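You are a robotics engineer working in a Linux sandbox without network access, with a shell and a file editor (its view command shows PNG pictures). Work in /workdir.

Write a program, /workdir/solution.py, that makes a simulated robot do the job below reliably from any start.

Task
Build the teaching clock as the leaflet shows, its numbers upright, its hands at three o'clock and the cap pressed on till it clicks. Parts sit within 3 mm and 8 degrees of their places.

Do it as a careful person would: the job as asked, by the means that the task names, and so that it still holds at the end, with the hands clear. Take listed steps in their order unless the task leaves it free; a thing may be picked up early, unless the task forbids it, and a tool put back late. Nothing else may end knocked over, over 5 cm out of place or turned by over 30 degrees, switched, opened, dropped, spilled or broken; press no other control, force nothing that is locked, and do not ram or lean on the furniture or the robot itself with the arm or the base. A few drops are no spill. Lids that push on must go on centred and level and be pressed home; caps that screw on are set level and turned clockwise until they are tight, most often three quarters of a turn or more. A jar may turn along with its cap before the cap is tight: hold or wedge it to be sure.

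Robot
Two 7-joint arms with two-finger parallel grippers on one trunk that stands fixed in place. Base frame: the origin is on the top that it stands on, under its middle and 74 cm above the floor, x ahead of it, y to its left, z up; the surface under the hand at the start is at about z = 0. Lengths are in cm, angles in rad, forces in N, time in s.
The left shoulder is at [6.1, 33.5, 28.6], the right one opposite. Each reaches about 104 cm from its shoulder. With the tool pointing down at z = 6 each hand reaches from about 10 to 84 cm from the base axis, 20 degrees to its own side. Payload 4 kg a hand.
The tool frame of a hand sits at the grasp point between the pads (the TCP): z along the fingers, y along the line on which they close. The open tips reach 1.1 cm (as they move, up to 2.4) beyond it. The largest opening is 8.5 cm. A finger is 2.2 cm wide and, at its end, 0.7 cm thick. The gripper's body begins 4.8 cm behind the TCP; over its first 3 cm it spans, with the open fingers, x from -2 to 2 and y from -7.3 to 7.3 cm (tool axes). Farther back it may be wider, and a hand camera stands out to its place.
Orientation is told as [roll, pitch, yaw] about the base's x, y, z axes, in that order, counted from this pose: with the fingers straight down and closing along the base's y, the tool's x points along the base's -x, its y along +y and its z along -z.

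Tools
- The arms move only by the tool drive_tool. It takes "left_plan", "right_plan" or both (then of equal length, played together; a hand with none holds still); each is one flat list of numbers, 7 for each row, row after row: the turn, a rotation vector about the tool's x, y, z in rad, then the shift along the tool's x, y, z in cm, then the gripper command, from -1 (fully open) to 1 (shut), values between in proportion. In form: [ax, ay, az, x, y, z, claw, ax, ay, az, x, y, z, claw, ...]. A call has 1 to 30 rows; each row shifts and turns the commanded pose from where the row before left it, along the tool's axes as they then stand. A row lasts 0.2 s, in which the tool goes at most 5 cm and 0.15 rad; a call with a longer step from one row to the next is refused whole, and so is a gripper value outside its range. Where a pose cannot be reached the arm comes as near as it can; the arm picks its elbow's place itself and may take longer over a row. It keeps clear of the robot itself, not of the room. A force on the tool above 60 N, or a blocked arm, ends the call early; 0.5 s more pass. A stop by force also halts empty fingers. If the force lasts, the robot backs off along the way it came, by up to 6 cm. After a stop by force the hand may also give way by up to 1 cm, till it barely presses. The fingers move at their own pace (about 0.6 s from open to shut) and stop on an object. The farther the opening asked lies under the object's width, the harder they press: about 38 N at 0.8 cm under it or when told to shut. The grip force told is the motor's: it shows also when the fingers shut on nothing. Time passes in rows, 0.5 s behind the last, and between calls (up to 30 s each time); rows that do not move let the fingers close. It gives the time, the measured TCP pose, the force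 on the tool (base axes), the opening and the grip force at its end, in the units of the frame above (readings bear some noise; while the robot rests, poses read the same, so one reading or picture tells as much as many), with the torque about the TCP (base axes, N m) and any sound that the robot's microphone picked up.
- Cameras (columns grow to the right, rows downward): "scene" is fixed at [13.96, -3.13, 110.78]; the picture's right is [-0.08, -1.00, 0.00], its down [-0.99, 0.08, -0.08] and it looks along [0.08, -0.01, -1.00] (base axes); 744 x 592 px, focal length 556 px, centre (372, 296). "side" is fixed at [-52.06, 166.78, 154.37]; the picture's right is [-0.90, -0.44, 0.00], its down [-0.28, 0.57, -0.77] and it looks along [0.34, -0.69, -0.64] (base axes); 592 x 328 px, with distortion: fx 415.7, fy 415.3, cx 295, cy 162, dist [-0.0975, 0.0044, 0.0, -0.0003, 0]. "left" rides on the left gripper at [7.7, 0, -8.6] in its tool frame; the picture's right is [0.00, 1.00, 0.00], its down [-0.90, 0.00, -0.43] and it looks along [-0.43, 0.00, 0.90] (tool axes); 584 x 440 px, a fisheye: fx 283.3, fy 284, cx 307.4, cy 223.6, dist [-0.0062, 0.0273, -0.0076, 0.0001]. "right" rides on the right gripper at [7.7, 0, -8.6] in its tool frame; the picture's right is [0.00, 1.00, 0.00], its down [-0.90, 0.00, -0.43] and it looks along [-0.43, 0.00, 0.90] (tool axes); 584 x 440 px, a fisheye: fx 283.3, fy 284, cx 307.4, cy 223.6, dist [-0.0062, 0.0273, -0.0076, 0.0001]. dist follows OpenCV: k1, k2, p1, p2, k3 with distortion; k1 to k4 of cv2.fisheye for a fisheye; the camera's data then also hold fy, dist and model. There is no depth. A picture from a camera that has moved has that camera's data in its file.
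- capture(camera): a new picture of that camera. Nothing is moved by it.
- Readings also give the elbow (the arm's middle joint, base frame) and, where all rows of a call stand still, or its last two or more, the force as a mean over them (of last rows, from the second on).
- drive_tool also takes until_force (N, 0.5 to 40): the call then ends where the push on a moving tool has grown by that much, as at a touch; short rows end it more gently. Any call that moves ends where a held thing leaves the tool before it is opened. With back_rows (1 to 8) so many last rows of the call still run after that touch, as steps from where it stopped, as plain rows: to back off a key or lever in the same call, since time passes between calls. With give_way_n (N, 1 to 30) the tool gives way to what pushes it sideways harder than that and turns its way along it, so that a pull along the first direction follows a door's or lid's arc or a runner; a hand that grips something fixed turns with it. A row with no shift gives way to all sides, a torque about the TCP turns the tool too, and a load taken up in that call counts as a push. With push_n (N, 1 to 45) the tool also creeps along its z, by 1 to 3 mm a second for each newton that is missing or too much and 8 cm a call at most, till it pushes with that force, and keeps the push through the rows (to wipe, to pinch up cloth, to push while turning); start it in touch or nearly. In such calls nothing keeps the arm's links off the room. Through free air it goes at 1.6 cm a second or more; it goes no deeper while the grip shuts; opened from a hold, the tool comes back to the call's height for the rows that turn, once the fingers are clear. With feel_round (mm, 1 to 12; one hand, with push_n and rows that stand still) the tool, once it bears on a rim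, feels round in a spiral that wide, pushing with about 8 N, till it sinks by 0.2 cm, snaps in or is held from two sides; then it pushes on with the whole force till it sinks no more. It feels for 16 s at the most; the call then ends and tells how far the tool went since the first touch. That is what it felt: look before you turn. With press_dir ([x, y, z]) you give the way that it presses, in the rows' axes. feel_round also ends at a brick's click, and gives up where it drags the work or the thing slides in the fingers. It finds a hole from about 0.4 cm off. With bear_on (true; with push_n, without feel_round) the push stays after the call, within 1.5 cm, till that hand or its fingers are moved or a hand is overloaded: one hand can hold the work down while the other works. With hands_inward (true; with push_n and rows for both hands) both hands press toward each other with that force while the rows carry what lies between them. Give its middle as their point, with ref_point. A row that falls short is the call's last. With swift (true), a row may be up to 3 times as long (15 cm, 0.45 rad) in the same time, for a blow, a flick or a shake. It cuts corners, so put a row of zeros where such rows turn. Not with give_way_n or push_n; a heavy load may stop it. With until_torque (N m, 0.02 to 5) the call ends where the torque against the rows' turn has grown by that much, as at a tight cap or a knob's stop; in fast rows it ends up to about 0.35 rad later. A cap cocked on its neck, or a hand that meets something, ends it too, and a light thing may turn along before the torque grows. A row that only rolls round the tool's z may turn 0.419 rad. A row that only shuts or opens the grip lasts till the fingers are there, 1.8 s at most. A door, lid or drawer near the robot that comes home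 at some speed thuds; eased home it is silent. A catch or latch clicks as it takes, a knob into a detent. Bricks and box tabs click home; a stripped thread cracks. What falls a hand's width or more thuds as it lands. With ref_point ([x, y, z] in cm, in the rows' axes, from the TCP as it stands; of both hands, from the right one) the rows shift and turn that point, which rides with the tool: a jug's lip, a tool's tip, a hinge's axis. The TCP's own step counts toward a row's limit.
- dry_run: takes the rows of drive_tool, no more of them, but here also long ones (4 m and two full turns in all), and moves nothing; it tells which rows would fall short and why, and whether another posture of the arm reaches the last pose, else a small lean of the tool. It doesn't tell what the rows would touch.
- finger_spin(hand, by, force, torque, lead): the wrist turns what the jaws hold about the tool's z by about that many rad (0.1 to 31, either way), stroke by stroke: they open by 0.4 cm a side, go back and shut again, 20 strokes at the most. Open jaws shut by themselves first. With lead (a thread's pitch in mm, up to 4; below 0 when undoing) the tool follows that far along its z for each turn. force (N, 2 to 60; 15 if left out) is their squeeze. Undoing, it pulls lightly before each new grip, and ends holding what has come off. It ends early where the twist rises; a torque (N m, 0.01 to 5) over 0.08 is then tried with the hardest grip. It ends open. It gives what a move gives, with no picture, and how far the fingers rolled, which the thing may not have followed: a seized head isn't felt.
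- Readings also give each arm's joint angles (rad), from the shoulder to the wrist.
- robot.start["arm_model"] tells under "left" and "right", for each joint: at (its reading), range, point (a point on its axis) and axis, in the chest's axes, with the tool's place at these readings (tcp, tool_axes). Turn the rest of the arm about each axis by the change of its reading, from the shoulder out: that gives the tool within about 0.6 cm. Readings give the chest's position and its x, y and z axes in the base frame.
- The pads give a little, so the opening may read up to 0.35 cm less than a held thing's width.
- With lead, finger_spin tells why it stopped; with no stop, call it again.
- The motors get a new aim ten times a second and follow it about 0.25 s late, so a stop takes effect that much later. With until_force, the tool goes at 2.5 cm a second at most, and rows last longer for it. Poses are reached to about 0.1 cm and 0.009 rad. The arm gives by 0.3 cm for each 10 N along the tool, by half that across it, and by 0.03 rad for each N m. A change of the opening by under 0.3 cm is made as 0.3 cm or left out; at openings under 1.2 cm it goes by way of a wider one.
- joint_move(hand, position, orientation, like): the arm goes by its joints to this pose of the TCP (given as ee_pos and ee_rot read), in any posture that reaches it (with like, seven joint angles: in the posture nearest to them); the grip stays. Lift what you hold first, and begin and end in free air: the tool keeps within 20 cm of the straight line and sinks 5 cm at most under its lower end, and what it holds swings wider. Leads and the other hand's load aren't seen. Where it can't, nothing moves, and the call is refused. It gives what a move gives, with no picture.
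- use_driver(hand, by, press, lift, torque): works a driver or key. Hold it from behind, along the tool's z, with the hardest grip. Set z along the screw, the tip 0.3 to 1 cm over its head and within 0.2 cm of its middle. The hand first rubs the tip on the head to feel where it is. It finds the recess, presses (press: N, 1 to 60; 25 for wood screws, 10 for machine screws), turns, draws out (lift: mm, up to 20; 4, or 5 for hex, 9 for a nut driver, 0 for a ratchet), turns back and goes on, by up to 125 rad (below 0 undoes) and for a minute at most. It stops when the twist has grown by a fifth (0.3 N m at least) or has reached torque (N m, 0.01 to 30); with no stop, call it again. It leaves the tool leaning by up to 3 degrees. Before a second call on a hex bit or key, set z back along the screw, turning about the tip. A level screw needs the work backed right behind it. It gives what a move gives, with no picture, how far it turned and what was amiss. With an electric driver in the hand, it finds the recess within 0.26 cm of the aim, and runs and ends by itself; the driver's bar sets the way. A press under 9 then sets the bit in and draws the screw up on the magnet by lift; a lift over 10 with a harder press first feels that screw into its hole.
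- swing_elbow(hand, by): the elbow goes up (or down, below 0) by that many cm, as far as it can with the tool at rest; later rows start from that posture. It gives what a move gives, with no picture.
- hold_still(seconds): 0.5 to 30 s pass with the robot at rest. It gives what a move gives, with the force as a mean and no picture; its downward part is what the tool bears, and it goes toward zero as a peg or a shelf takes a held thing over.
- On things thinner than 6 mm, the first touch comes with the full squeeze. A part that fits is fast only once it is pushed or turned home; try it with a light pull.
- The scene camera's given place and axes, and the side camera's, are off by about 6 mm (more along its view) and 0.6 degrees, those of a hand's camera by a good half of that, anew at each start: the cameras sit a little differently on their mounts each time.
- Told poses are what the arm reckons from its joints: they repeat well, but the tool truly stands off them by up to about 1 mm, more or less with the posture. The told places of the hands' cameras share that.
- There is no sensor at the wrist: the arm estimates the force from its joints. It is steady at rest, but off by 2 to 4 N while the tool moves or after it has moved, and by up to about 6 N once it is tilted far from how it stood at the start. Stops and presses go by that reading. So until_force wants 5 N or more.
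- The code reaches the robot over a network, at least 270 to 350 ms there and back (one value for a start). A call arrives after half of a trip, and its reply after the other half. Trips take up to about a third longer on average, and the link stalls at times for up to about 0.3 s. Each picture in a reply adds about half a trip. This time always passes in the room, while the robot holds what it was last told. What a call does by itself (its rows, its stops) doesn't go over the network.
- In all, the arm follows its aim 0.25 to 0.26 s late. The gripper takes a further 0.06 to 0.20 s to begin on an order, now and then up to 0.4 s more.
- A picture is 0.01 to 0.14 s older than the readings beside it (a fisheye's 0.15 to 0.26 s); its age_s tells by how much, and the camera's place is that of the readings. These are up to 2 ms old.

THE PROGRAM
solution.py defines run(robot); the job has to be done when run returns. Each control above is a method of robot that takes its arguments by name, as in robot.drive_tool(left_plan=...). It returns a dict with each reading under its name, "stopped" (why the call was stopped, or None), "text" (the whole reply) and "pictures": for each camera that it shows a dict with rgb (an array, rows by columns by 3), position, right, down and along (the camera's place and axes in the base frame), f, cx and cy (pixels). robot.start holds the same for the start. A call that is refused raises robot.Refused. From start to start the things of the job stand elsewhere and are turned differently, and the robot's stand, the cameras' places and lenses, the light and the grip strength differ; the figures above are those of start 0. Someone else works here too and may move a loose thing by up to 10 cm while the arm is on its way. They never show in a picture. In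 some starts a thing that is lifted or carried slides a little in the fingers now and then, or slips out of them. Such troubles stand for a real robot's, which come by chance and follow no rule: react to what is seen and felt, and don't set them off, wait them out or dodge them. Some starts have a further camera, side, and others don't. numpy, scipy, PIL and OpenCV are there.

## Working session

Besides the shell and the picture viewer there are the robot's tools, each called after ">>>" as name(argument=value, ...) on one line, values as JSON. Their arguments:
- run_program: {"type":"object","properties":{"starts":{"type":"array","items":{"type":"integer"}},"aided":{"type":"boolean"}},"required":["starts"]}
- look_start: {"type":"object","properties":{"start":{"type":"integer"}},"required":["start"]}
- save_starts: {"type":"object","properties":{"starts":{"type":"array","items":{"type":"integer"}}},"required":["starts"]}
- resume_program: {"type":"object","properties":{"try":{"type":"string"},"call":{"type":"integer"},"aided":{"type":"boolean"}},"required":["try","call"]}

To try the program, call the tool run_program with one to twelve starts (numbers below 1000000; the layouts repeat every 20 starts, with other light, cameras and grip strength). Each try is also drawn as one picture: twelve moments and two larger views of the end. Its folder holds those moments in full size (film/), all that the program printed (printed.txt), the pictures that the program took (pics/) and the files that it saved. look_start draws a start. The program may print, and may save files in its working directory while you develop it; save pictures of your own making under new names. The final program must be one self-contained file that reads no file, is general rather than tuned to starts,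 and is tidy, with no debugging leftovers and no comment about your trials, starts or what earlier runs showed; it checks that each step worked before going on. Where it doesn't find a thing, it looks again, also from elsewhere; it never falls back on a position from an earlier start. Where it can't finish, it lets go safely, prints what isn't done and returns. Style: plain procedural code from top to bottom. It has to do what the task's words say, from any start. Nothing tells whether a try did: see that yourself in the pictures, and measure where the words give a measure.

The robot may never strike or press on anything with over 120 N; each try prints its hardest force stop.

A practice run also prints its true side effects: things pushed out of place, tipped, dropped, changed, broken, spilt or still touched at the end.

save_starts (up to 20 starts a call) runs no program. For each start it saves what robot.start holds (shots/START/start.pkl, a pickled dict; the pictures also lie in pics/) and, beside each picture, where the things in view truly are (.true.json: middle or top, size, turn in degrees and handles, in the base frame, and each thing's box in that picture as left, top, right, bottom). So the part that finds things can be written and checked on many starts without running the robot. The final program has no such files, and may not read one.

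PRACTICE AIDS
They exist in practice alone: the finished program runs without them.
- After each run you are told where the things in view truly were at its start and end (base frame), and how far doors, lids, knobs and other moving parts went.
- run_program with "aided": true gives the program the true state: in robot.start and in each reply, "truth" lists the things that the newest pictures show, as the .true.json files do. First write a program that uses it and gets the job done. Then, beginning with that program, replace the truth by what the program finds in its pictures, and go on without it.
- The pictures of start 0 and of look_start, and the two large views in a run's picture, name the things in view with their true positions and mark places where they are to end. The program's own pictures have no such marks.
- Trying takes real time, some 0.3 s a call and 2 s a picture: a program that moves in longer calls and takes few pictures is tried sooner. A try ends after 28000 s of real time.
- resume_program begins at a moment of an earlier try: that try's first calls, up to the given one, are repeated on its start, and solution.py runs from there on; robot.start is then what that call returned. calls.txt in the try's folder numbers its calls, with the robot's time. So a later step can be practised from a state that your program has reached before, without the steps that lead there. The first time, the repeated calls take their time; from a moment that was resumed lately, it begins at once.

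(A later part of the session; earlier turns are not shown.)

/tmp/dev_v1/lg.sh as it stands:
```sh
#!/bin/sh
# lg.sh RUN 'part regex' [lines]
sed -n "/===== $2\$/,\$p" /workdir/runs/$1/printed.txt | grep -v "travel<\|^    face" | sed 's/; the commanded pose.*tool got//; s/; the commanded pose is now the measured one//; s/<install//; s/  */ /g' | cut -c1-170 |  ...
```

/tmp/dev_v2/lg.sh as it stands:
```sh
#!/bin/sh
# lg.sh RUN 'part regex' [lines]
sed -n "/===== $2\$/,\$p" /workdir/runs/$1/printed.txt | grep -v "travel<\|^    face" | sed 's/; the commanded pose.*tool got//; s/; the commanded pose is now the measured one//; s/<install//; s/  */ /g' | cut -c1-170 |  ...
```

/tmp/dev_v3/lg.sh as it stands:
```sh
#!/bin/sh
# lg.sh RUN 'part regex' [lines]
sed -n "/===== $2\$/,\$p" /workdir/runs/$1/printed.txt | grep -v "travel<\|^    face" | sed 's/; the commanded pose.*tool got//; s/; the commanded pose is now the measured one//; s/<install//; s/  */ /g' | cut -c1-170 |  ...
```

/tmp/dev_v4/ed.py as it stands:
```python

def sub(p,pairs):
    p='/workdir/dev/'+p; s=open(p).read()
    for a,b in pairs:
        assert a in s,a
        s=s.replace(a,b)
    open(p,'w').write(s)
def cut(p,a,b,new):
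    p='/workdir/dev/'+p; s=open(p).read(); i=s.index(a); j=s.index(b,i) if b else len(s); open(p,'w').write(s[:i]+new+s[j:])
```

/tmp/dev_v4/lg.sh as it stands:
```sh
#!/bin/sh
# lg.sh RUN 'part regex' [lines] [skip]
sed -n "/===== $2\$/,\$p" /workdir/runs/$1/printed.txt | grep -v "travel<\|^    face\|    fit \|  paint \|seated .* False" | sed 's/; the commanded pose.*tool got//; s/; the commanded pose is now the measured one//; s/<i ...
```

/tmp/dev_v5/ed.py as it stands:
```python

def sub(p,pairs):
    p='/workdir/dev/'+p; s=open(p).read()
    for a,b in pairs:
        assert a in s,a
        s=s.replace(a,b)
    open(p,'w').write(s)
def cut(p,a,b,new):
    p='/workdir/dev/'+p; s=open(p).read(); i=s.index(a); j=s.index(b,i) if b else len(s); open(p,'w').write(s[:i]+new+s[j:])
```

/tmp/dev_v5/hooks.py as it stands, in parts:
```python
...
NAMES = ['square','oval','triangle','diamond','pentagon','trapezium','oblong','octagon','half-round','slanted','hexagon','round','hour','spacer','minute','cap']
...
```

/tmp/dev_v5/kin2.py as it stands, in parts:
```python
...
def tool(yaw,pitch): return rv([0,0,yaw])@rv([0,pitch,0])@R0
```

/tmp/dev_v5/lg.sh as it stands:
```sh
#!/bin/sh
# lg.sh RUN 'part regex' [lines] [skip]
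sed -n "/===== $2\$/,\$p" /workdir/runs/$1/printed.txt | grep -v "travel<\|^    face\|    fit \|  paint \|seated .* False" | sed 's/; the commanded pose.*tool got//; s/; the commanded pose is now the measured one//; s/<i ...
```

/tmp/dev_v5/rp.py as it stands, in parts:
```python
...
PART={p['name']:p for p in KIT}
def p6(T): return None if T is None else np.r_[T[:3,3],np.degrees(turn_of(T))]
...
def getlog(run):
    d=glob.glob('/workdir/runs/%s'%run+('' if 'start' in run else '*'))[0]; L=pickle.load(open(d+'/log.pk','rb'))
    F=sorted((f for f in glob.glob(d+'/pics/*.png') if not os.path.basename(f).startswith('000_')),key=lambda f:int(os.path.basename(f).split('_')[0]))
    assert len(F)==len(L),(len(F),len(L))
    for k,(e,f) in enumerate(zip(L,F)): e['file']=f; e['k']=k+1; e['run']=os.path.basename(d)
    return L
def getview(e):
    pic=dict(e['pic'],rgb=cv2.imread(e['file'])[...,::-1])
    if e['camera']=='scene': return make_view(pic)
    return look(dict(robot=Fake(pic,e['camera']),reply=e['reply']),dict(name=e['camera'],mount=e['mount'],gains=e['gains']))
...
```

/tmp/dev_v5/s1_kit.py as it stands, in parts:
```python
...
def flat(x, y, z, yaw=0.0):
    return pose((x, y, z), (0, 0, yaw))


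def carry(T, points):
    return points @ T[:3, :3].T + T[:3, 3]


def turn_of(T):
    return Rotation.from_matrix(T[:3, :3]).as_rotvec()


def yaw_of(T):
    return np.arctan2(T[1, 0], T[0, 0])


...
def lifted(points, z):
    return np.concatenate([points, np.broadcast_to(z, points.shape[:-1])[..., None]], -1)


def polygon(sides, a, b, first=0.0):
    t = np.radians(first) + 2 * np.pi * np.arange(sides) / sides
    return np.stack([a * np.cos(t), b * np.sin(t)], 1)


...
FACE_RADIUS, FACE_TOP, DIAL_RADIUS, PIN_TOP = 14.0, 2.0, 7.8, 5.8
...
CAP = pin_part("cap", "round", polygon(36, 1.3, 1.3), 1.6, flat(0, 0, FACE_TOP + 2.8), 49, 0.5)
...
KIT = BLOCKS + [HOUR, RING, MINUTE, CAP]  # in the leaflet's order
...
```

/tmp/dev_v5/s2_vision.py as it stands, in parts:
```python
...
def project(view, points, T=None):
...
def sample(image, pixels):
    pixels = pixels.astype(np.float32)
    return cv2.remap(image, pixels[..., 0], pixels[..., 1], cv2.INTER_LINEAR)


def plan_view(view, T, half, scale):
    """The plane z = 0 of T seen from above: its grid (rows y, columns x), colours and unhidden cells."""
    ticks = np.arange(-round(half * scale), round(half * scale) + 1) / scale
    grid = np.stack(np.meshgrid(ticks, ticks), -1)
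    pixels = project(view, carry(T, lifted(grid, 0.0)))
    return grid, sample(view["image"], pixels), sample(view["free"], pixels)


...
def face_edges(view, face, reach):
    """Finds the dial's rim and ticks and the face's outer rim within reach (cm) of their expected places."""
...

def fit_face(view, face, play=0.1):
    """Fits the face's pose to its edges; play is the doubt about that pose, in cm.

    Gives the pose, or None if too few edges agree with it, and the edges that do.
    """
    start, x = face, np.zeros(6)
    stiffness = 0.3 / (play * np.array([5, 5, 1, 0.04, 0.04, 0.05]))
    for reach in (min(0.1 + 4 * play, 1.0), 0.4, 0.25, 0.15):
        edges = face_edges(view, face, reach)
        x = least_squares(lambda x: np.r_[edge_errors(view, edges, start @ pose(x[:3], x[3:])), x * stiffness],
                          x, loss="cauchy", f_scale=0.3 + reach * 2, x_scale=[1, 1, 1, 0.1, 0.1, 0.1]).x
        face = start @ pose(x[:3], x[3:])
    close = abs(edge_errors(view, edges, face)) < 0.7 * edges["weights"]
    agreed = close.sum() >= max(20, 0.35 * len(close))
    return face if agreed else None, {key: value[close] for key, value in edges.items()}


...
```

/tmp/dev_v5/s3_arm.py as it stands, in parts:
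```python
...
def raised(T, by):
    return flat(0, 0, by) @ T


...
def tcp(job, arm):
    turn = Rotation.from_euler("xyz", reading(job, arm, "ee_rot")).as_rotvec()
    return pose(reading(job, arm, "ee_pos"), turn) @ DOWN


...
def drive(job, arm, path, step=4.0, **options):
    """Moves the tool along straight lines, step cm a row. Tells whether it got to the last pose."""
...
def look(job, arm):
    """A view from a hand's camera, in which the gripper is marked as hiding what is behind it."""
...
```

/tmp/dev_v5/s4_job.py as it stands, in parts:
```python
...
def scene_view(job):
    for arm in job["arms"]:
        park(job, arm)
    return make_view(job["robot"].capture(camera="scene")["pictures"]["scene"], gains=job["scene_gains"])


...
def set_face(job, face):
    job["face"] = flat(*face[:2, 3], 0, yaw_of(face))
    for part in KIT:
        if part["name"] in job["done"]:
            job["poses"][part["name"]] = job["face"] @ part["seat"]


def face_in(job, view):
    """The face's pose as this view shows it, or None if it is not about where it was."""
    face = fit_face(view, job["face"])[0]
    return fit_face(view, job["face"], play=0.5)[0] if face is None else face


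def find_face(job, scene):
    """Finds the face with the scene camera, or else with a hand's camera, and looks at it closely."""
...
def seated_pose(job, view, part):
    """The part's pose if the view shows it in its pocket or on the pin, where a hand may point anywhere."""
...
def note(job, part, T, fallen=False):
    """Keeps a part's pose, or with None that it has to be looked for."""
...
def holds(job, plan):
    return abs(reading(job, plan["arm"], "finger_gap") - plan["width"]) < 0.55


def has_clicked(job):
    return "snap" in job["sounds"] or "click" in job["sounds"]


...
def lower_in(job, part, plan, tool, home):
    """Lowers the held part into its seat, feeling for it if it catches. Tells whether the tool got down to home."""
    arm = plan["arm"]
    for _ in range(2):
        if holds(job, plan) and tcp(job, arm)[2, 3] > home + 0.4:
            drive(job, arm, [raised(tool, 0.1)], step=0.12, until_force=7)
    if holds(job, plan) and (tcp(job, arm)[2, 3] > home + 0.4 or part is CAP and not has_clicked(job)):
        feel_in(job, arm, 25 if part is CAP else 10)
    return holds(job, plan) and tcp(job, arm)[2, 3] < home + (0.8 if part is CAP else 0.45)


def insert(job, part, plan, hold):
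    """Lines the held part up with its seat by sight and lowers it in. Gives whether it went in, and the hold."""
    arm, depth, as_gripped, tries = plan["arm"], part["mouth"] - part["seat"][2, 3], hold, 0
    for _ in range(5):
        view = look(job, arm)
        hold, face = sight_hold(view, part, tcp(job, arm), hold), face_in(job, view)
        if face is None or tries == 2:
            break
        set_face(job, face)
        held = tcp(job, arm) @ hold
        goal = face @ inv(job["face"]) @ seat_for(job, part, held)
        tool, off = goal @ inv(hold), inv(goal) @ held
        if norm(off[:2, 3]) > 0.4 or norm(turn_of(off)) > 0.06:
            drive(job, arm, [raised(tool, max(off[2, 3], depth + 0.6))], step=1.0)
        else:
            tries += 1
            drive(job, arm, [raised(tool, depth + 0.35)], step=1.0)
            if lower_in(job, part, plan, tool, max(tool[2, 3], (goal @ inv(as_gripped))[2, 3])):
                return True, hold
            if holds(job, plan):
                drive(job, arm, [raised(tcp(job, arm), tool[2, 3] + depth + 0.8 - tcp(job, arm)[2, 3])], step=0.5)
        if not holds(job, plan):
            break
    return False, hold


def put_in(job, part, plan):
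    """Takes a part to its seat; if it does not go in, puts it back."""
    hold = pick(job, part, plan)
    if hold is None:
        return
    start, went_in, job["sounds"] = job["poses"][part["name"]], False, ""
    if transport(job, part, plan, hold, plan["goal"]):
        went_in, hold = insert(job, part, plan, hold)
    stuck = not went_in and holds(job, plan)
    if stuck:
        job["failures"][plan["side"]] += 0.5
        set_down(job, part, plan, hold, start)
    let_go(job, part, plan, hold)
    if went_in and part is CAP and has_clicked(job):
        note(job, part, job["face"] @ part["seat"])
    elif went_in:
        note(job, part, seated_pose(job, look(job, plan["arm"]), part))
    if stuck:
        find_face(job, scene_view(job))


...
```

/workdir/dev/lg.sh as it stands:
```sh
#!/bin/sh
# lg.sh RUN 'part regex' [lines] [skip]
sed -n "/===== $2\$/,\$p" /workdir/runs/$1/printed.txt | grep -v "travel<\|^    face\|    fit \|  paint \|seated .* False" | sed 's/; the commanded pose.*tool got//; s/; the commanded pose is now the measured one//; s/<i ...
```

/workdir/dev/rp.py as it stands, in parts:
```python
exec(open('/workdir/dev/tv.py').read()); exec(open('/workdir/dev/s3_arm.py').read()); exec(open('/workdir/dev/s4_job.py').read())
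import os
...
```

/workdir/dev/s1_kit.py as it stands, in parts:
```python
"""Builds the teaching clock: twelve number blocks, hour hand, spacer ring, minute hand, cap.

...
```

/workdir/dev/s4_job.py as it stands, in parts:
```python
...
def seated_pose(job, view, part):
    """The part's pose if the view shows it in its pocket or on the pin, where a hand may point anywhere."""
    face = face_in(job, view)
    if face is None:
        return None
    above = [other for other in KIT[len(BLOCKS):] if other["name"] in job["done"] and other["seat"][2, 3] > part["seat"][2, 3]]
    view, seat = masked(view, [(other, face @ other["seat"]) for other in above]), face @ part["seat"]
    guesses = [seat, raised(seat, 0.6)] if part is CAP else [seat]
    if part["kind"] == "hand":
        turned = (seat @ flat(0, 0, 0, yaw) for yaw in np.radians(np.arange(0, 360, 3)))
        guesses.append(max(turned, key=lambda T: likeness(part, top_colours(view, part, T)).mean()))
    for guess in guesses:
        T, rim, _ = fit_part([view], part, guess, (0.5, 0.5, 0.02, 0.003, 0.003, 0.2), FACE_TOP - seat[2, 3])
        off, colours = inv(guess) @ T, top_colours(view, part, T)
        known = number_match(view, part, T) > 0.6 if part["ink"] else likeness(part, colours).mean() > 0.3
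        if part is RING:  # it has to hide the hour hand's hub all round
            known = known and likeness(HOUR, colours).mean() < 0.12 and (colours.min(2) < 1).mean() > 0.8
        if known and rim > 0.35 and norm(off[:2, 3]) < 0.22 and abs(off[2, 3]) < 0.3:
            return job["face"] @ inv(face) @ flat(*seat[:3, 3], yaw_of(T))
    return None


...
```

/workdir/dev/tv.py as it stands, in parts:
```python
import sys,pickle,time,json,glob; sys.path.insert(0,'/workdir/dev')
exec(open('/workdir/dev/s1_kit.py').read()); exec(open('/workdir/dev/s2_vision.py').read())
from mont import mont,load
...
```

View /workdir/runs/014_start25/film.png

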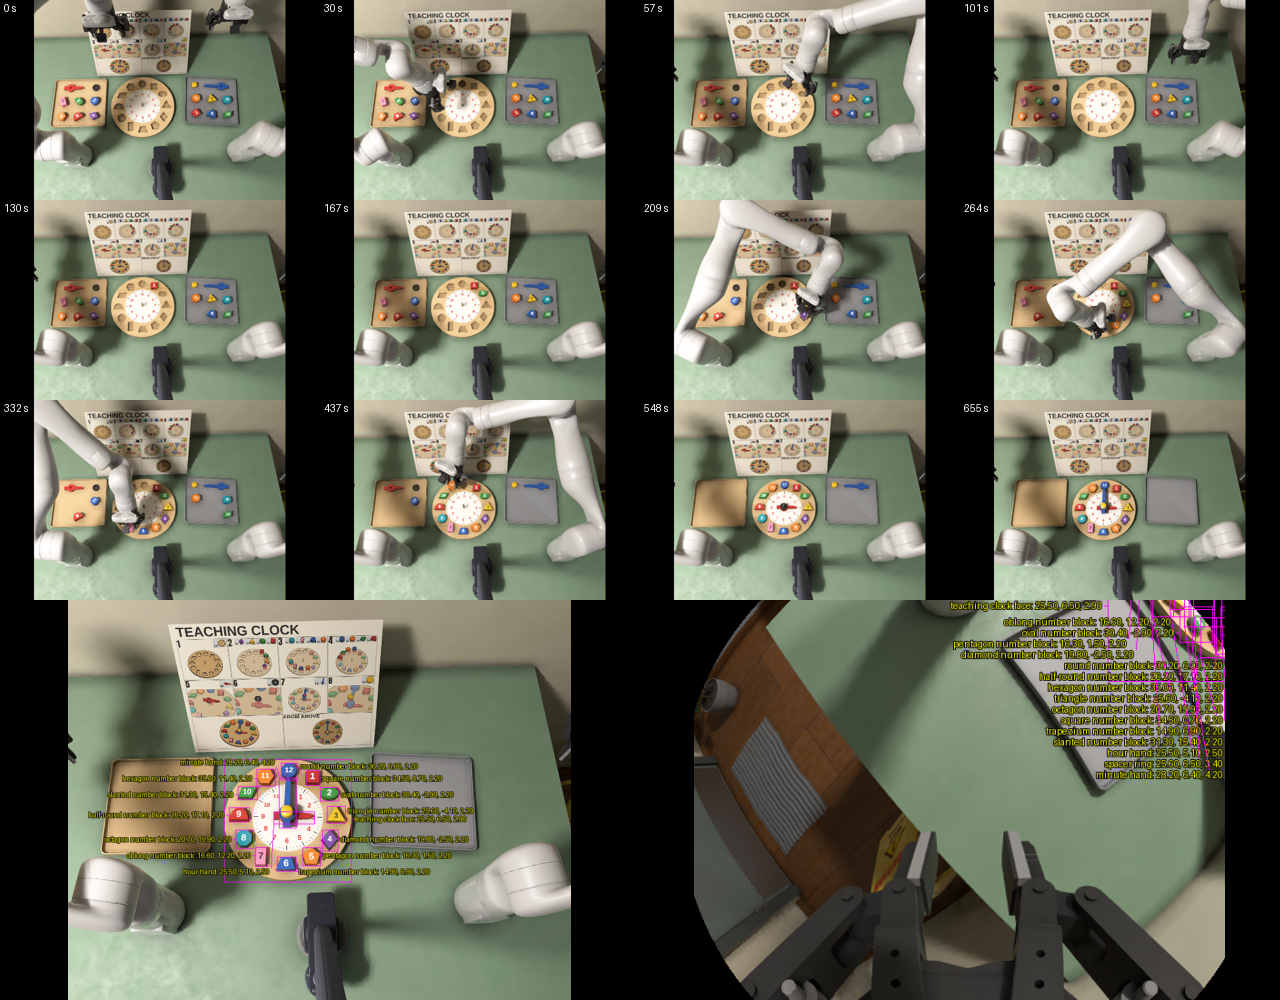

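```bash
cd /workdir; sed -n '/===== block 6$/,/===== block 7/p' runs/014_start25/printed.txt | grep -v "travel<" | sed 's/; the commanded pose.*tool got//; s/; the commanded pose is now the measured one//; s/<install//g; s/  */ /g' | cut -c1-170; echo; dev/lg.sh 014_start21 'block 10' 22; echo; dev/lg.sh 014_start26 'block 4' 20
```

```text
===== block 6
 plan block 6 [ 22.05 -23.31 0.4 -0. -0. -114.68] 23 [('r', 1, 0.3, 0, -1.61, 1.4), ('r', 1, 0.45, 2, -1.1, 1.4)]
 #127 PIC29 right look<pick<put_in
 saw block 6 [ 22.03 -23.29 0.4 -0. -0. -114.05] {}
 #129 t259 drive r pick<put_in [ 22.29 -22.79 4. ] F [3.1 0. 0.1] gap 4.0 0.0 
 #130 t261 drive r set_gap<pick<put_in [ 22.3 -22.79 4.02] F [3.2 0. 0.7] gap 2.6 35.9 
 pick ok
 #131 t264 drive r transport<put_in<build [16.14 7.61 7.8 ] F [1.4 2.6 1.4] gap 2.6 35.5 
 #132 PIC30 right look<insert<put_in
 fit sight_hold [ 0.01 0.11 -0.03 -0.17 0.07 1.53] [0.83 0.99]
 held [ 0.01 0.11 -0.03 -0.17 0.07 1.53]
 face [ 0.05 0.07 -0.03 0.17 0.12 -0.13] 271
 #133 t266 drive r insert<put_in [16.2 7.65 5.91] F [0.3 2.1 0.6] gap 2.6 35.4 
 #134 t269 drive r lower_in<insert<put_in [16.18 7.57 5.43] F [1.3 0.9 1.5] gap 2.6 35.6 stopped in row 8 (right hand): the force on the tool changed by as much as was as
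 #135 t270 drive r lower_in<insert<put_in [16.17 7.58 5.43] F [1.5 0.4 0.7] gap 2.6 36.2 stopped in row 5 (right hand): the force on the tool changed by as much as was as
 #136 t281 drive r feel_in<lower_in<insert<put_in [15.27 7.4 4.58] F [ 0.2 -1.2 11.3] gap 2.6 36.0 {'the right tool went since the first touch': [-0.9, -0.18, -0.01]}
 insert True
 #137 t283 drive r set_gap<let_go<put_in [15.26 7.39 4.58] F [1.7 0.6 3.3] gap 3.4 0.0 
 #138 t284 drive r let_go<put_in<build [15.41 7.29 7.32] F [-1.8 0. 1.1] gap 3.4 0.0 
 #139 PIC31 right look<put_in<build
 fit seated_pose [-0.21 0.18 0. -0. -0. 8.96] [0.18 0.16]
 seated block 6 False
 #144 PIC32 left look<look_down<look_at<locate
 fit seated_pose [-0.01 -0.07 -0. 0. -0. -5.7 ] [0.45 0.13]
 seated block 6 False
 saw block 6 [ 15.29 6.88 2. -0. -0. -93.1 ] {'block 6': '[ 15.29 6.88 2. -93.1 ]'}
 paint block 6 [[15.3, 6.8]]
 plan block 6 [ 15.29 6.88 2. -0. -0. -93.1 ] 52 [('l', 0, 0.3, 0, -1.5, 1.4), ('l', 0, 0.15, 0, -1.21, 1.4)]
 #147 PIC33 left look<pick<put_in
 fit seated_pose [ 0.04 -0.03 -0. -0. 0.01 -0.2 ] [0.97 1. ]
 seated block 6 -0.2
 saw block 6 [ 16.23 6.99 1. -0.05 -0.08 -90.23] {'block 6': '[ 16.23 6.99 1. -90.23]'}
 pick FAILED
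===== block 7

===== block 10
 plan block 10 [ 22.65 -30.56 0.4 0. 0. -73.51] 23 [('r', 2, 0.3, 0, -1.59, 1.4), ('r', 2, 0.45, 0, -1.13, 1.4)]
 #186 PIC41 right look<pick<put_in
 saw block 10 [ 25.13 -28.63 0.4 0. 0. -74.88] 
 pick FAILED
 plan block 10 [ 25.13 -28.63 0.4 0. 0. -74.88] 27 [('r', 2, 0.3, 0, -1.41, 1.4), ('r', 2, 0.45, 0, -0.8, 1.4)]
 #190 PIC42 right look<pick<put_in
 saw block 10 None 
 pick FAILED
 #194 PIC43 right look_down<look_at<locate
 saw block 10 [ 29.48 -25.4 0.4 0. 0. -77.02] 
 plan block 10 [ 29.48 -25.4 0.4 0. 0. -77.02] 44 [('r', 0, 0.3, 0, -1.14, 1.4), ('r', 2, 0.3, 0, -1.0, 1.4)]
 #197 PIC44 right look<pick<put_in
 saw block 10 [ 29.51 -25.34 0.4 0. 0. -77.54] 
 #199 r pick<put_in [ 29.61 -25.87 3.97] F [-1.5 -1.7 1.7] gap 3.74 0.0 
 #200 r set_gap<pick<put_in [ 29.6 -25.88 3.99] F [-1.7 -1.6 2.1] gap 2.42 39.6 
 pick ok
 #201 r transport<put_in<build [32.05 15.55 7.71] F [-0.1 -0.9 0.1] gap 2.42 39.7 
 #202 PIC45 right look<insert<put_in
 held [ 0.06 -0.06 -0.04 0.06 0.44 0.22]
 #203 r insert<put_in [32.07 15.7 5.94] F [-0.2 1.4 1.4] gap 2.42 39.4 
 #204 r lower_in<insert<put_in [32.2 15.79 4.71] F [-0.9 -1. 0. ] gap 2.42 39.9 

===== block 4
 plan block 4 [ 26.11 29.61 0.4 0. 0. -15.39] 26 [('l', 2, 0.3, 0, -1.62, 1.4), ('l', 2, 0.45, 0, -1.04, 1.4)]
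 #97 PIC23 left look<pick<put_in
 saw block 4 [ 31.04 33.43 0.4 0. 0. -14.68] 
 pick FAILED
 plan block 4 [ 31.04 33.43 0.4 0. 0. -14.68] 26 [('l', 1, -0.0, 0, -0.36, 1.4), ('l', 0, 0.15, 5, -0.25, 1.4)]
 #101 PIC24 left look<pick<put_in
 saw block 4 None 
 pick FAILED
 #105 PIC25 left look_down<look_at<locate
 saw block 4 [ 33.35 35.08 0.4 0. 0. -15.55] 
 plan block 4 [ 33.35 35.08 0.4 0. 0. -15.55] 31 [('l', 2, 0.3, 0, -1.21, 1.4), ('l', 2, 0.15, 0, -0.89, 1.4)]
 #108 PIC26 left look<pick<put_in
 saw block 4 [ 33.35 35.11 0.4 0. 0. -14.61] 
 #110 l pick<put_in [33.8 35.44 4. ] F [-0.1 -1.2 -1.3] gap 4.08 0.0 
 #111 l set_gap<pick<put_in [33.78 35.46 3.99] F [-0.2 -1.1 -1.1] gap 2.64 31.4 
 pick ok
 #112 l transport<put_in<build [26.97 -2.57 10.16] F [ 0.4 0.4 -0.1] gap 2.64 30.5 
 #113 PIC27 left look<insert<put_in
 held [-0.05 0.06 -0. -0.09 0.1 -0.38]
```

```bash
cd /workdir; cat > /tmp/t21.py <<'EOF'
exec(open('/workdir/dev/rp.py').read())
from multiprocessing import Pool
def one(run):
    rng=np.random.default_rng(0); out=[]
    L=getlog(run)
    for e in [e for e in L if e['camera']!='scene' and ('insert' in e['who'] or e['who'].startswith('look<put_in') or 'inspect' in e['who'])][::2]:
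        v=getview(e); f0=face_in(dict(face=e['face']),v)
        if f0 is None: out.append((run,e['k'],-1,0,0,'none')); continue
        f0=flat(*f0[:2,3],0,yaw_of(f0)); f1=face_in(dict(face=f0),v)
        for d in (0.3,0.6,0.9,1.5,3):
            a=rng.uniform(0,6.3); y=np.radians(rng.uniform(-4,4))
            f=face_in(dict(face=f0@flat(d*np.cos(a),d*np.sin(a),0,y)),v)
            if f is None: r='none'
            else:
                o=inv(f1)@f; r='ok' if norm(carry(o,np.array([0,0,2.]))[:2])<.15 and abs(yaw_of(o))<.02 else 'WRONG'
            out.append((run,e['k'],d,round(np.degrees(y)),None if f is None else p6(o)[[0,1,5]].round(1).tolist(),r))
    return out
runs=['014_start%d'%s for s in (20,22,23,24,26,28,29,31)]
R=sum(Pool(8).map(one,runs),[])
from collections import Counter
for d in (-1,0.3,0.6,0.9,1.5,3): print(d,Counter(r[5] for r in R if r[2]==d))
print([r[2:5] for r in R if r[5]=='WRONG'][:25])
EOF
nproc; time python3 /tmp/t21.py
```

```text
2
-1 Counter()
0.3 Counter({'ok': 119, 'WRONG': 18})
0.6 Counter({'ok': 108, 'WRONG': 29})
0.9 Counter({'ok': 107, 'WRONG': 29, 'none': 1})
1.5 Counter({'WRONG': 60, 'ok': 57, 'none': 20})
3 Counter({'none': 137})
[(0.6, -4, [0.0, 0.0, -6.0]), (1.5, 2, [0.0, 0.0, 12.0]), (0.3, -4, [0.0, 0.0, -6.0]), (0.6, -4, [0.0, 0.0, -6.0]), (0.9, -3, [-0.0, 0.0, -6.0]), (1.5, 4, [0.0, -0.0, 6.0]), (1.5, 3, [-0.0, 0.0, 12.0]), (0.6, -4, [-0.0, 0.0, -6.0]), (1.5, 2, [-0.0, -0.0, 11.5]), (1.5, 4, [-0.1, 0.1, 3.8]), (0.6, 2, [0.0, 0.0, 6.0]), (1.5, 3, [0.0, 0.0, 6.0]), (0.3, 4, [0.0, 0.0, 6.0]), (1.5, 4, [-0.0, 0.0, 18.0]), (1.5, -2, [-0.0, 0.0, -12.0]), (0.9, -1, [-0.0, -0.0, 6.0]), (1.5, 1, [-0.0, 0.0, -12.0]), (1.5, 3, [0.0, -0.0, -12.0]), (1.5, -3, [-0.0, 0.0, -12.0]), (0.6, -4, [0.0, 0.0, -6.0]), (1.5, 2, [0.0, 0.0, 6.0]), (0.3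, -4, [0.0, -0.0, -6.0]), (0.6, -4, [-0.0, 0.0, -6.0]), (1.5, 4, [0.0, 0.0, 6.0]), (0.6, -1, [-0.0, 0.0, -6.0])]
real	0m23.807s
user	0m46.305s
sys	0m0.568s
```

```bash
cd /workdir; cat > /tmp/e.py <<'EOF'
exec(open('/workdir/dev/ed.py').read())
sub('s2_vision.py',[('''def fit_face(view, face, play=0.1):
''','''def on_the_hour(view, face):
    """The face's pose, turned by up to two minutes so that its hours lie on the long ticks."""
    pixels = project(view, carry(face, lifted(np.stack([polygon(120, r, r) for r in (6.7, 6.85, 7.0)]), FACE_TOP)))
    light = np.where(sample(view["free"], pixels) > 0.5, sample(view["image"], pixels).mean(2), 0)
    sides = np.minimum(np.roll(light, 1, 1), np.roll(light, -1, 1))
    darkness = np.clip(1 - light / (sides + 0.01), 0, 0.3) * (sides > 0.15) * (light > 0)
    votes = darkness[:, ::2].sum(0).reshape(12, 5).sum(0) * [1.5, 1, 1, 1, 1]
    return face @ flat(0, 0, 0, np.radians([0, 6, 12, -12, -6])[votes.argmax()])


def fit_face(view, face, play=0.1):
'''),
('''    for reach in (min(0.1 + 4 * play, 1.0), 0.4, 0.25, 0.15):
        edges = face_edges(view, face, reach)
''','''    for reach in (min(0.1 + 4 * play, 1.0), 0.4, 0.25, 0.15):
        if reach == 0.15:
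            face = on_the_hour(view, face)
            x[3:] = turn_of(inv(start) @ face)
        edges = face_edges(view, face, reach)
'''),
('''    agreed = close.sum() >= max(20, 0.35 * len(close))
''','''    agreed = close.sum() >= max(20, 0.35 * len(close)) and abs(x[5]) < 0.25
''')])
sub('s4_job.py',[('''    for _ in range(2):
        if holds(job, plan) and tcp(job, arm)[2, 3] > home + 0.4:
            drive(job, arm, [raised(tool, 0.1)], step=0.12, until_force=7)
''','''    for force in (7, 10):
        if holds(job, plan) and tcp(job, arm)[2, 3] > home + 0.4:
            drive(job, arm, [raised(tool, 0.1)], step=0.12, until_force=force)
'''),
('''            if lower_in(job, part, plan, tool, max(tool[2, 3], (goal @ inv(as_gripped))[2, 3])):
''','''            if lower_in(job, part, plan, tool, max(tool[2, 3], (goal @ inv(as_gripped))[2, 3])):
                set_face(job, flat(*(tcp(job, arm) - tool)[:2, 3], 0) @ job["face"])  # it may have been dragged along
''')])
EOF
python3 /tmp/e.py; sed -i 's/Pool(8)/Pool(2)/' /tmp/t21.py; time python3 /tmp/t21.py
```

```text
-1 Counter()
0.3 Counter({'ok': 137})
0.6 Counter({'ok': 135, 'WRONG': 2})
0.9 Counter({'ok': 132, 'WRONG': 5})
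1.5 Counter({'ok': 102, 'none': 25, 'WRONG': 10})
3 Counter({'none': 137})
[(1.5, 4, [-0.1, 0.1, 3.8]), (1.5, 0, [0.0, -0.2, -2.1]), (1.5, 2, [-0.4, 0.2, -3.2]), (1.5, 4, [-0.1, 0.1, 3.5]), (0.9, 2, [0.0, -0.0, 1.9]), (1.5, 3, [-0.0, 0.0, 3.5]), (1.5, 4, [-0.1, 0.0, 4.0]), (0.6, 2, [-0.0, 0.0, 2.3]), (0.9, 3, [-0.3, 0.3, 0.9]), (1.5, -3, [-0.1, 0.0, 2.9]), (0.9, 1, [-0.0, 0.0, -6.0]), (0.6, 2, [0.1, -0.0, 2.3]), (0.9, 2, [0.1, -0.0, 1.9]), (0.9, -2, [-0.0, -0.2, -2.8]), (1.5, -3, [-0.1, 0.1, 2.9]), (1.5, 3, [0.0, -0.1, 3.1]), (1.5, 3, [0.0, -0.1, 3.0])]
real	0m20.488s
user	0m40.054s
sys	0m0.370s
```

```bash
cd /workdir; cat > /tmp/e.py <<'EOF'
exec(open('/workdir/dev/ed.py').read())
sub('s4_job.py',[('''    face = fit_face(view, job["face"])[0]
    return fit_face(view, job["face"], play=0.5)[0] if face is None else face
''','''    face = job["face"]
    for _ in range(4):
        fits = (fit_face(view, face, play)[0] for play in (0.1, 0.5))
        before, face = face, next((fit for fit in fits if fit is not None), None)
        if face is None or norm((face - before)[:2, 3]) < 0.2 and abs(yaw_of(inv(before) @ face)) < 0.01:
            return face
    return None
''')])
EOF
python3 /tmp/e.py; time python3 /tmp/t21.py
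```

```text
-1 Counter()
0.3 Counter({'ok': 137})
0.6 Counter({'ok': 135, 'WRONG': 2})
0.9 Counter({'ok': 135, 'WRONG': 2})
1.5 Counter({'ok': 110, 'none': 25, 'WRONG': 2})
3 Counter({'none': 137})
[(1.5, 3, [-0.0, 0.0, 3.5]), (0.6, 2, [-0.0, 0.0, 2.3]), (0.9, 3, [-0.0, 0.1, 0.4]), (1.5, -3, [-0.1, 0.0, 3.0]), (0.6, 2, [0.1, -0.0, 2.3]), (0.9, 2, [0.1, 0.0, 1.9])]
real	0m25.386s
user	0m49.640s
sys	0m0.343s
```

```bash
cd /workdir; cat > /tmp/e.py <<'EOF'
exec(open('/workdir/dev/ed.py').read())
cut('s2_vision.py','def on_the_hour','def fit_face','''def on_the_hour(view, face):
    """The face's pose, turned by up to half an hour if its hours do not lie on the long ticks."""
    pixels = project(view, carry(face, lifted(np.stack([polygon(360, r, r) for r in (6.7, 6.85, 7.0)]), FACE_TOP)))
    light = np.where(sample(view["free"], pixels) > 0.5, sample(view["image"], pixels).mean(2), 0)
    sides = np.minimum(np.roll(light, 3, 1), np.roll(light, -3, 1))
    darkness = np.clip(1 - light / (sides + 0.01), 0, 0.5) * (sides > 0.15) * (light > 0)
    votes = darkness.sum(0).reshape(12, 30).sum(0)
    votes[0] *= 1.5
    return face @ flat(0, 0, 0, np.radians((votes.argmax() + 15) % 30 - 15))


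''')
EOF
python3 /tmp/e.py; time python3 /tmp/t21.py; cat > /tmp/t22.py <<'EOF'
exec(open('/workdir/dev/rp.py').read())
from multiprocessing import Pool
_o=on_the_hour; C=[]
def on_the_hour(v,f):
    r=_o(v,f); C.append(round(np.degrees(yaw_of(inv(f)@r)))); return r
def one(run):
    out=[]
    for e in getlog(run):
        if e['camera']=='scene' or e['face'] is None: continue
        C.clear(); f=face_in(dict(face=e['face']),getview(e))
        out.append((run,e['k'],e['who'][:24],f is not None,list(C),None if f is None else p6(inv(e['face'])@f)[[0,1,5]].round(2).tolist()))
    return out
R=sum(Pool(2).map(one,['014_start%d'%s for s in range(20,32)]),[])
print(len(R),sum(r[3] for r in R))
for r in R:
    if r[3] and (any(r[4]) or abs(r[5][2])>.8 or max(map(abs,r[5][:2]))>.5) or not r[3] and ('insert' in r[2] or r[2].startswith('look<put')): print(r)
EOF
time python3 /tmp/t22.py | head -50
```

```text
-1 Counter()
0.3 Counter({'ok': 137})
0.6 Counter({'ok': 135, 'WRONG': 2})
0.9 Counter({'ok': 134, 'WRONG': 3})
1.5 Counter({'ok': 112, 'none': 24, 'WRONG': 1})
3 Counter({'none': 137})
[(0.6, 2, [-0.0, 0.0, 2.3]), (0.9, 2, [-0.0, -0.0, 1.7]), (0.9, 3, [-0.0, 0.1, 0.4]), (1.5, -3, [-0.1, 0.0, 3.0]), (0.6, 2, [-0.1, 0.0, 2.2]), (0.9, 2, [-0.1, 0.0, 1.7])]
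752 637
('014_start20', 5, 'look<look_down<calibrate', True, [0, 0], [-0.06, 0.79, -0.02])
('014_start20', 14, 'look<pick<put_in<install', True, [-6, -6, 0], [-0.52, -0.17, -3.46])
('014_start23', 40, 'look<insert<put_in<insta', True, [-12, 0], [-0.02, -0.07, -11.98])
('014_start23', 65, 'look<look_down<look_at<i', True, [0, 0], [0.42, -0.38, 1.64])
('014_start24', 5, 'look<look_down<calibrate', True, [0, 0], [0.01, 0.52, 0.03])
('014_start24', 34, 'look<insert<put_in<insta', True, [6, 0], [-0.01, -0.07, 5.87])
('014_start25', 31, 'look<put_in<install<buil', True, [-12, 0], [0.57, -0.96, -2.51])
('014_start25', 32, 'look<look_down<look_at<l', True, [-6, 0], [0.52, -0.94, -2.5])
('014_start25', 33, 'look<pick<put_in<install', True, [0, 0], [0.5, -0.95, -2.44])
('014_start25', 35, 'look<insert<put_in<insta', True, [0, 0, 0], [0.47, -0.97, -2.52])
('014_start25', 36, 'look<insert<put_in<insta', True, [0, 0], [0.09, -0.06, 2.31])
('014_start26', 5, 'look<look_down<calibrate', True, [0, 0], [-0.23, -0.51, -0.03])
('014_start26', 42, 'look<insert<put_in<insta', True, [-7, -1], [-0.04, 0.01, -5.71])
('014_start28', 4, 'look<look_down<calibrate', True, [0, 0], [-0.6, -0.07, -0.02])
('014_start28', 6, 'look<look_down<calibrate', True, [6, 0], [0.2, 1.06, 0.01])
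('014_start29', 5, 'look<look_down<calibrate', True, [0, 0], [0.12, 0.54, 0.13])
('014_start29', 34, 'look<put_in<install<buil', True, [-6, 0], [-0.01, -0.01, -5.99])
('014_start29', 39, 'look<insert<put_in<insta', True, [-6], [-0.16, -0.03, -0.03])
('014_start30', 13, 'look<pick<put_in<install', True, [-1], [0.18, 0.04, -0.16])
('014_start31', 6, 'look<look_down<calibrate', True, [0, 0], [0.52, 0.11, -0.76])
('014_start31', 9, 'look<look_down<calibrate', True, [0, 0], [0.2, -0.65, -0.68])
real	0m26.402s
user	0m51.811s
sys	0m0.398s

real	0m29.617s
user	0m54.795s
sys	0m3.433s
```

```bash
cd /workdir; cat > /tmp/t23.py <<'EOF'
exec(open('/workdir/dev/rp.py').read())
ims=[]
for s,k in ((23,40),(24,34),(26,42),(29,34),(29,39),(25,35)):
    e=getlog('014_start%d'%s)[k-1]; v=getview(e)
    g,c,f=plan_view(v,e['face']@flat(0,0,FACE_TOP),8.5,22)
    im=(c*(0.5+0.5*f[...,None])).clip(0,1)
    im=np.ascontiguousarray((im[::-1]*255).astype(np.uint8))
    for p in polygon(12,6.3,6.3): cv2.circle(im,(int((p[0]+8.5)*22),int((8.5-p[1])*22)),2,(0,0,255),-1)
    ims.append(im)
cv2.imwrite('/tmp/a.png',np.vstack([np.hstack(ims[i:i+3]) for i in range(0,len(ims),3)])[...,::-1])
EOF
python3 /tmp/t23.py
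```

```text
(no output)
```

View /tmp/a.png

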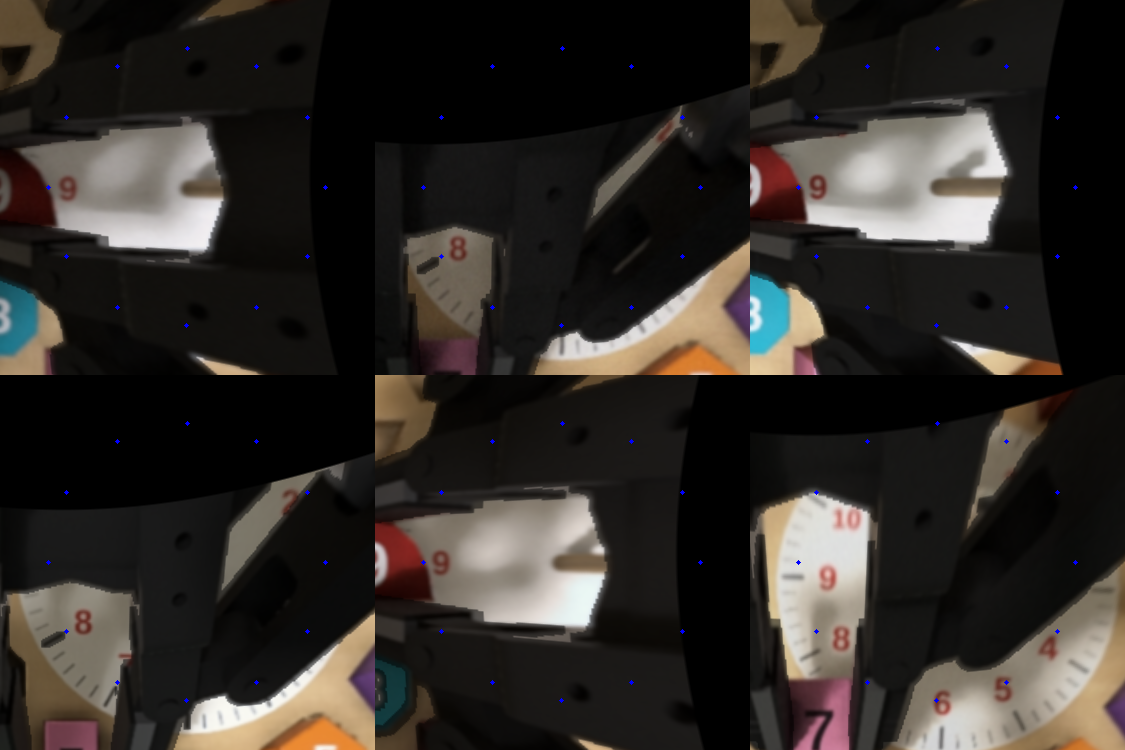

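```bash
cd /workdir; cat > /tmp/e.py <<'EOF'
exec(open('/workdir/dev/ed.py').read())
sub('s2_vision.py',[('''    votes = darkness.sum(0).reshape(12, 30).sum(0)
    votes[0] *= 1.5
''','''    votes = darkness.min(0).reshape(12, 30).sum(0)
    votes[0] = 1.5 * votes[0] + 0.5
''')])
sub('s4_job.py',[('''    start, went_in, job["sounds"] = job["poses"][part["name"]], False, ""
''','''    start, face, went_in, job["sounds"] = job["poses"][part["name"]], job["face"], False, ""
'''),
('''    if went_in and part is CAP and has_clicked(job):
        note(job, part, job["face"] @ part["seat"])
    elif went_in:
        note(job, part, seated_pose(job, look(job, plan["arm"]), part))
    if stuck:
        find_face(job, scene_view(job))
''','''    if stuck or norm((job["face"] - face)[:2, 3]) > 0.4:
        find_face(job, scene_view(job))
    elif went_in:
        note(job, part, seated_pose(job, look(job, plan["arm"]), part))
    if went_in and part is CAP and has_clicked(job):
        note(job, part, job["face"] @ part["seat"])
''')])
EOF
python3 /tmp/e.py; python3 /tmp/t21.py;python3 /tmp/t22.py | grep -v calibrate | head -30
```

```text
-1 Counter()
0.3 Counter({'ok': 133, 'WRONG': 4})
0.6 Counter({'ok': 131, 'WRONG': 6})
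0.9 Counter({'ok': 130, 'WRONG': 6, 'none': 1})
1.5 Counter({'ok': 108, 'none': 25, 'WRONG': 4})
3 Counter({'none': 137})
[(1.5, 4, [0.0, -0.0, 6.0]), (0.6, 2, [-0.0, 0.0, 6.0]), (1.5, 3, [-0.0, 0.0, 6.0]), (0.6, 2, [-0.0, 0.0, 2.3]), (0.3, -2, [0.0, -0.0, -6.0]), (0.6, 1, [0.0, -0.0, 6.0]), (0.9, 1, [0.0, -0.0, -6.0]), (1.5, 3, [-0.0, 0.0, 6.0]), (0.6, 2, [-0.0, 0.0, 2.1]), (0.9, 3, [-0.0, 0.1, 0.4]), (1.5, -3, [-0.1, 0.0, 3.0]), (0.3, -2, [0.0, -0.0, -6.0]), (0.6, 1, [-0.0, -0.0, 6.0]), (0.9, 1, [0.0, -0.0, -6.0]), (0.6, 2, [0.0, 0.0, 2.3]), (0.9, 2, [-0.0, -0.0, 1.9]), (0.3, 3, [0.0, -0.0, 6.0]), (0.9, -1, [0.0, -0.0, -6.0]), (0.3, 4, [-0.0, -0.0, 6.0]), (0.9, 4, [0.0, 0.0, 6.0])]
752 636
('014_start23', 65, 'look<look_down<look_at<i', True, [0, 0], [0.42, -0.38, 1.64])
('014_start25', 31, 'look<put_in<install<buil', True, [-12, 0], [0.57, -0.96, -2.51])
('014_start25', 32, 'look<look_down<look_at<l', True, [-6, 0], [0.52, -0.94, -2.5])
('014_start25', 33, 'look<pick<put_in<install', True, [0, 0], [0.5, -0.95, -2.44])
('014_start25', 35, 'look<insert<put_in<insta', True, [0, 0, 0], [0.47, -0.97, -2.52])
('014_start25', 36, 'look<insert<put_in<insta', True, [0, 0], [0.09, -0.06, 2.31])
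```

```bash
cd /workdir; sed -n '/===== block 3$/,/===== block 4/p' runs/013_start4/printed.txt | grep -E "TRUTH|REST|FALLEN|pick|GIVEUP" | grep -v "travel<\|PIC" | sed 's/; the commanded pose.*//; s/<install//g; s/  */ /g; s/stopped in row [0-9]* ([a-z]* hand): the force.*/FORCE/' | cut -c1-170 | head -34
```

```text
 #148 t307 drive r pick<put_in [ 23.63 -17.66 3.89] F [-2.1 -0.7 2.2] gap 4.76 0.0 
 #149 t308 drive r set_gap<pick<put_in [ 23.63 -17.67 3.91] F [-2.2 -0.8 2.4] gap 3.44 25.3 
 pick ok
 TRUTH block 3 ([22.5, -6.8, 1.7], -57.0, 54, [-1.1, 4.5])
 pick FAILED
 FALLEN block 3 [ 21.81 -7.8 1.15 -52.62 -23.25 -65.94] tilt 54.0 0.87
 REST block 3 [ 21.81 -7.8 1.15 -52.62 -23.25 -65.94] ('l', 3, 0.25, 0, 2.42, 1.4) ((0.2,), array([21.29, 7. , 2. ]), 0)
 #183 t397 drive l pick<shift [23.99 -5.89 4.32] F [ 3. -0.2 3.1] gap 4.93 0.1 FORCE
 #184 t398 drive l pick<shift [24. -5.82 4.43] F [-0.1 -1.1 1.7] gap 4.87 0.1 
 #185 t400 drive l pick<shift [24.65 -5.66 6.44] F [ 1. -0.2 -0.5] gap 4.84 0.1 
 pick FAILED
 FALLEN block 3 [ 21.8 -7.82 1.15 -52.64 -23.06 -65.76] tilt 54.0 0.91
 REST block 3 [ 21.8 -7.82 1.15 -52.64 -23.06 -65.76] ('r', 1, 0.5, 0, 3.3, 0.5) ((-0.2,), array([21.29, 7. , 2. ]), 0)
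 #210 t468 drive r pick<shift [21.3 -4.77 4.13] F [-1. 1.1 3.9] gap 3.95 0.0 FORCE
 #211 t469 drive r pick<shift [21.27 -4.77 4.22] F [-1.9 0.3 2.8] gap 4.0 0.0 
 #212 t470 drive r pick<shift [20.4 -4.31 6.72] F [-1.8 -0.9 2.8] gap 4.0 0.1 
 pick FAILED
 FALLEN block 3 [ 21.81 -7.82 1.14 -52.56 -23.12 -66.07] tilt 54.0 0.89
 REST block 3 [ 21.81 -7.82 1.14 -52.56 -23.12 -66.07] None None
 REST block 3 [ 21.81 -7.82 1.14 -52.56 -23.12 -66.07] ('r', 3, 0.25, 1, 2.43, 1.4) ((0.2,), array([22.16, 7.3 , 2. ]), 0)
 #237 t543 drive r pick<shift [23.8 -5.83 4.56] F [-1.2 -0.7 5.3] gap 4.93 0.1 FORCE
 #238 t544 drive r pick<shift [23.76 -5.82 4.63] F [-1. -0.4 3.3] gap 4.93 0.1 
 #239 t546 drive r pick<shift [24.52 -5.78 6.52] F [-1.4 -0.5 -0.6] gap 4.93 0.1 
 pick FAILED
 FALLEN block 3 [ 21.79 -7.82 1.14 -52.62 -22.87 -65.89] tilt 54.0 0.88
 REST block 3 [ 21.79 -7.82 1.14 -52.62 -22.87 -65.89] None None
 REST block 3 [ 21.79 -7.82 1.14 -52.62 -22.87 -65.89] ('r', 0, -0.5, 0, 3.56, 0.5) ((-0.2,), array([21.29, 7. , 2. ]), 0)
 #263 t620 drive r pick<shift [21.34 -4.72 4.01] F [-4.6 2.6 11.6] gap 4.03 1.8 
 #264 t621 drive r pick<shift [20.33 -4.28 6.71] F [-1.7 -0.6 1.2] gap 3.95 0.0 
 pick FAILED
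 FALLEN block 3 [ 21.82 -7.83 1.12 -52.63 -22.94 -65.92] tilt 54.0 0.9
 REST block 3 [ 21.82 -7.83 1.12 -52.63 -22.94 -65.92] None None
 REST block 3 [ 21.82 -7.83 1.12 -52.63 -22.94 -65.92] ('r', 2, -0.25, 0, 2.6, 1.4) ((0.2,), array([21.29, 6.65, 2.59]), 17)
 #289 t689 drive r pick<shift [23.82 -5.91 4.54] F [-1.9 0.9 4.9] gap 4.84 0.1 FORCE
```

```bash
cd /workdir; cat > /tmp/t24.py <<'EOF'
exec(open('/workdir/dev/rp.py').read())
ims=[]
for s,name in ((4,'block 3'),(19,'block 3'),(9,'block 10'),(3,'hour hand'),(15,'spacer ring'),(7,'spacer ring'),(19,'cap')):
    L=[e for e in getlog('013_start%d'%s) if e['part']==name]
    n=NAMES[[p['name'] for p in KIT].index(name)]
    F=[e for e in L if any(f[0]==name for f in e.get('fallen',[]))]
    if name in('cap',): 
        for e in F[:6]: print([ (f[1].round(1),p6(f[3][0]).round(1),round(f[3][1],2)) for f in e['fallen']])
    e=F[0] if name in('cap',) else F[min(2,len(F)-1)]
    tr=[t for x in L for t in (x['truth'] or []) if t['name'].startswith(n)]
    f=e['fallen'][0]; c=carry(f[3][0],np.array([0,0,PART[name]['height']/2]))
    if s==7: 
        c=np.array(tr[-1]['centre']); e=min(F,key=lambda e:norm(e['fallen'][0][1]-c[:2])); print('7',e['fallen'][0][1],e['fallen'][0][3][1])
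    print(s,name,len(F),c.round(1),(tr[-1]['centre'],tr[-1]['tilt']) if tr else None)
    A=getlog('013_start%d'%s)
    for x in (A[e['k']-3],A[e['k']-2],e):
        v=getview(x); u=project(v,c); half=80; sc=1.25
        M=np.array([[sc,0,half*sc-sc*u[0]],[0,sc,half*sc-sc*u[1]]])
        im=cv2.warpAffine((v['image'].clip(0,1)*255).astype(np.uint8),M,(200,200),flags=cv2.INTER_CUBIC)
        cv2.putText(im,f"{s} {name}",(3,14),0,.45,(0,0,0),1); ims.append(im)
while len(ims)%6: ims.append(ims[0]*0)
cv2.imwrite('/tmp/a.png',np.vstack([np.hstack(ims[i:i+6]) for i in range(0,len(ims),6)])[...,::-1])
EOF
python3 /tmp/t24.py
```

```text
4 block 3 12 [22.  -6.9  1.9] ([22.5, -6.9, 1.7], 55)
19 block 3 13 [28.  -8.7  1.8] ([28.6, -8.8, 1.6], 53)
9 block 10 23 [15.5 12.8  3.1] ([15.5, 13.0, 3.2], 90)
3 hour hand 1 [35.3 22.5  3.4] ([34.9, 21.2, 3.2], 141)Traceback (most recent call last):
  File "/tmp/t24.py", line 9, in <module>
    e=F[0] if name in('cap',) else F[min(2,len(F)-1)]
                                   ~^^^^^^^^^^^^^^^^^
IndexError: list index out of range
```

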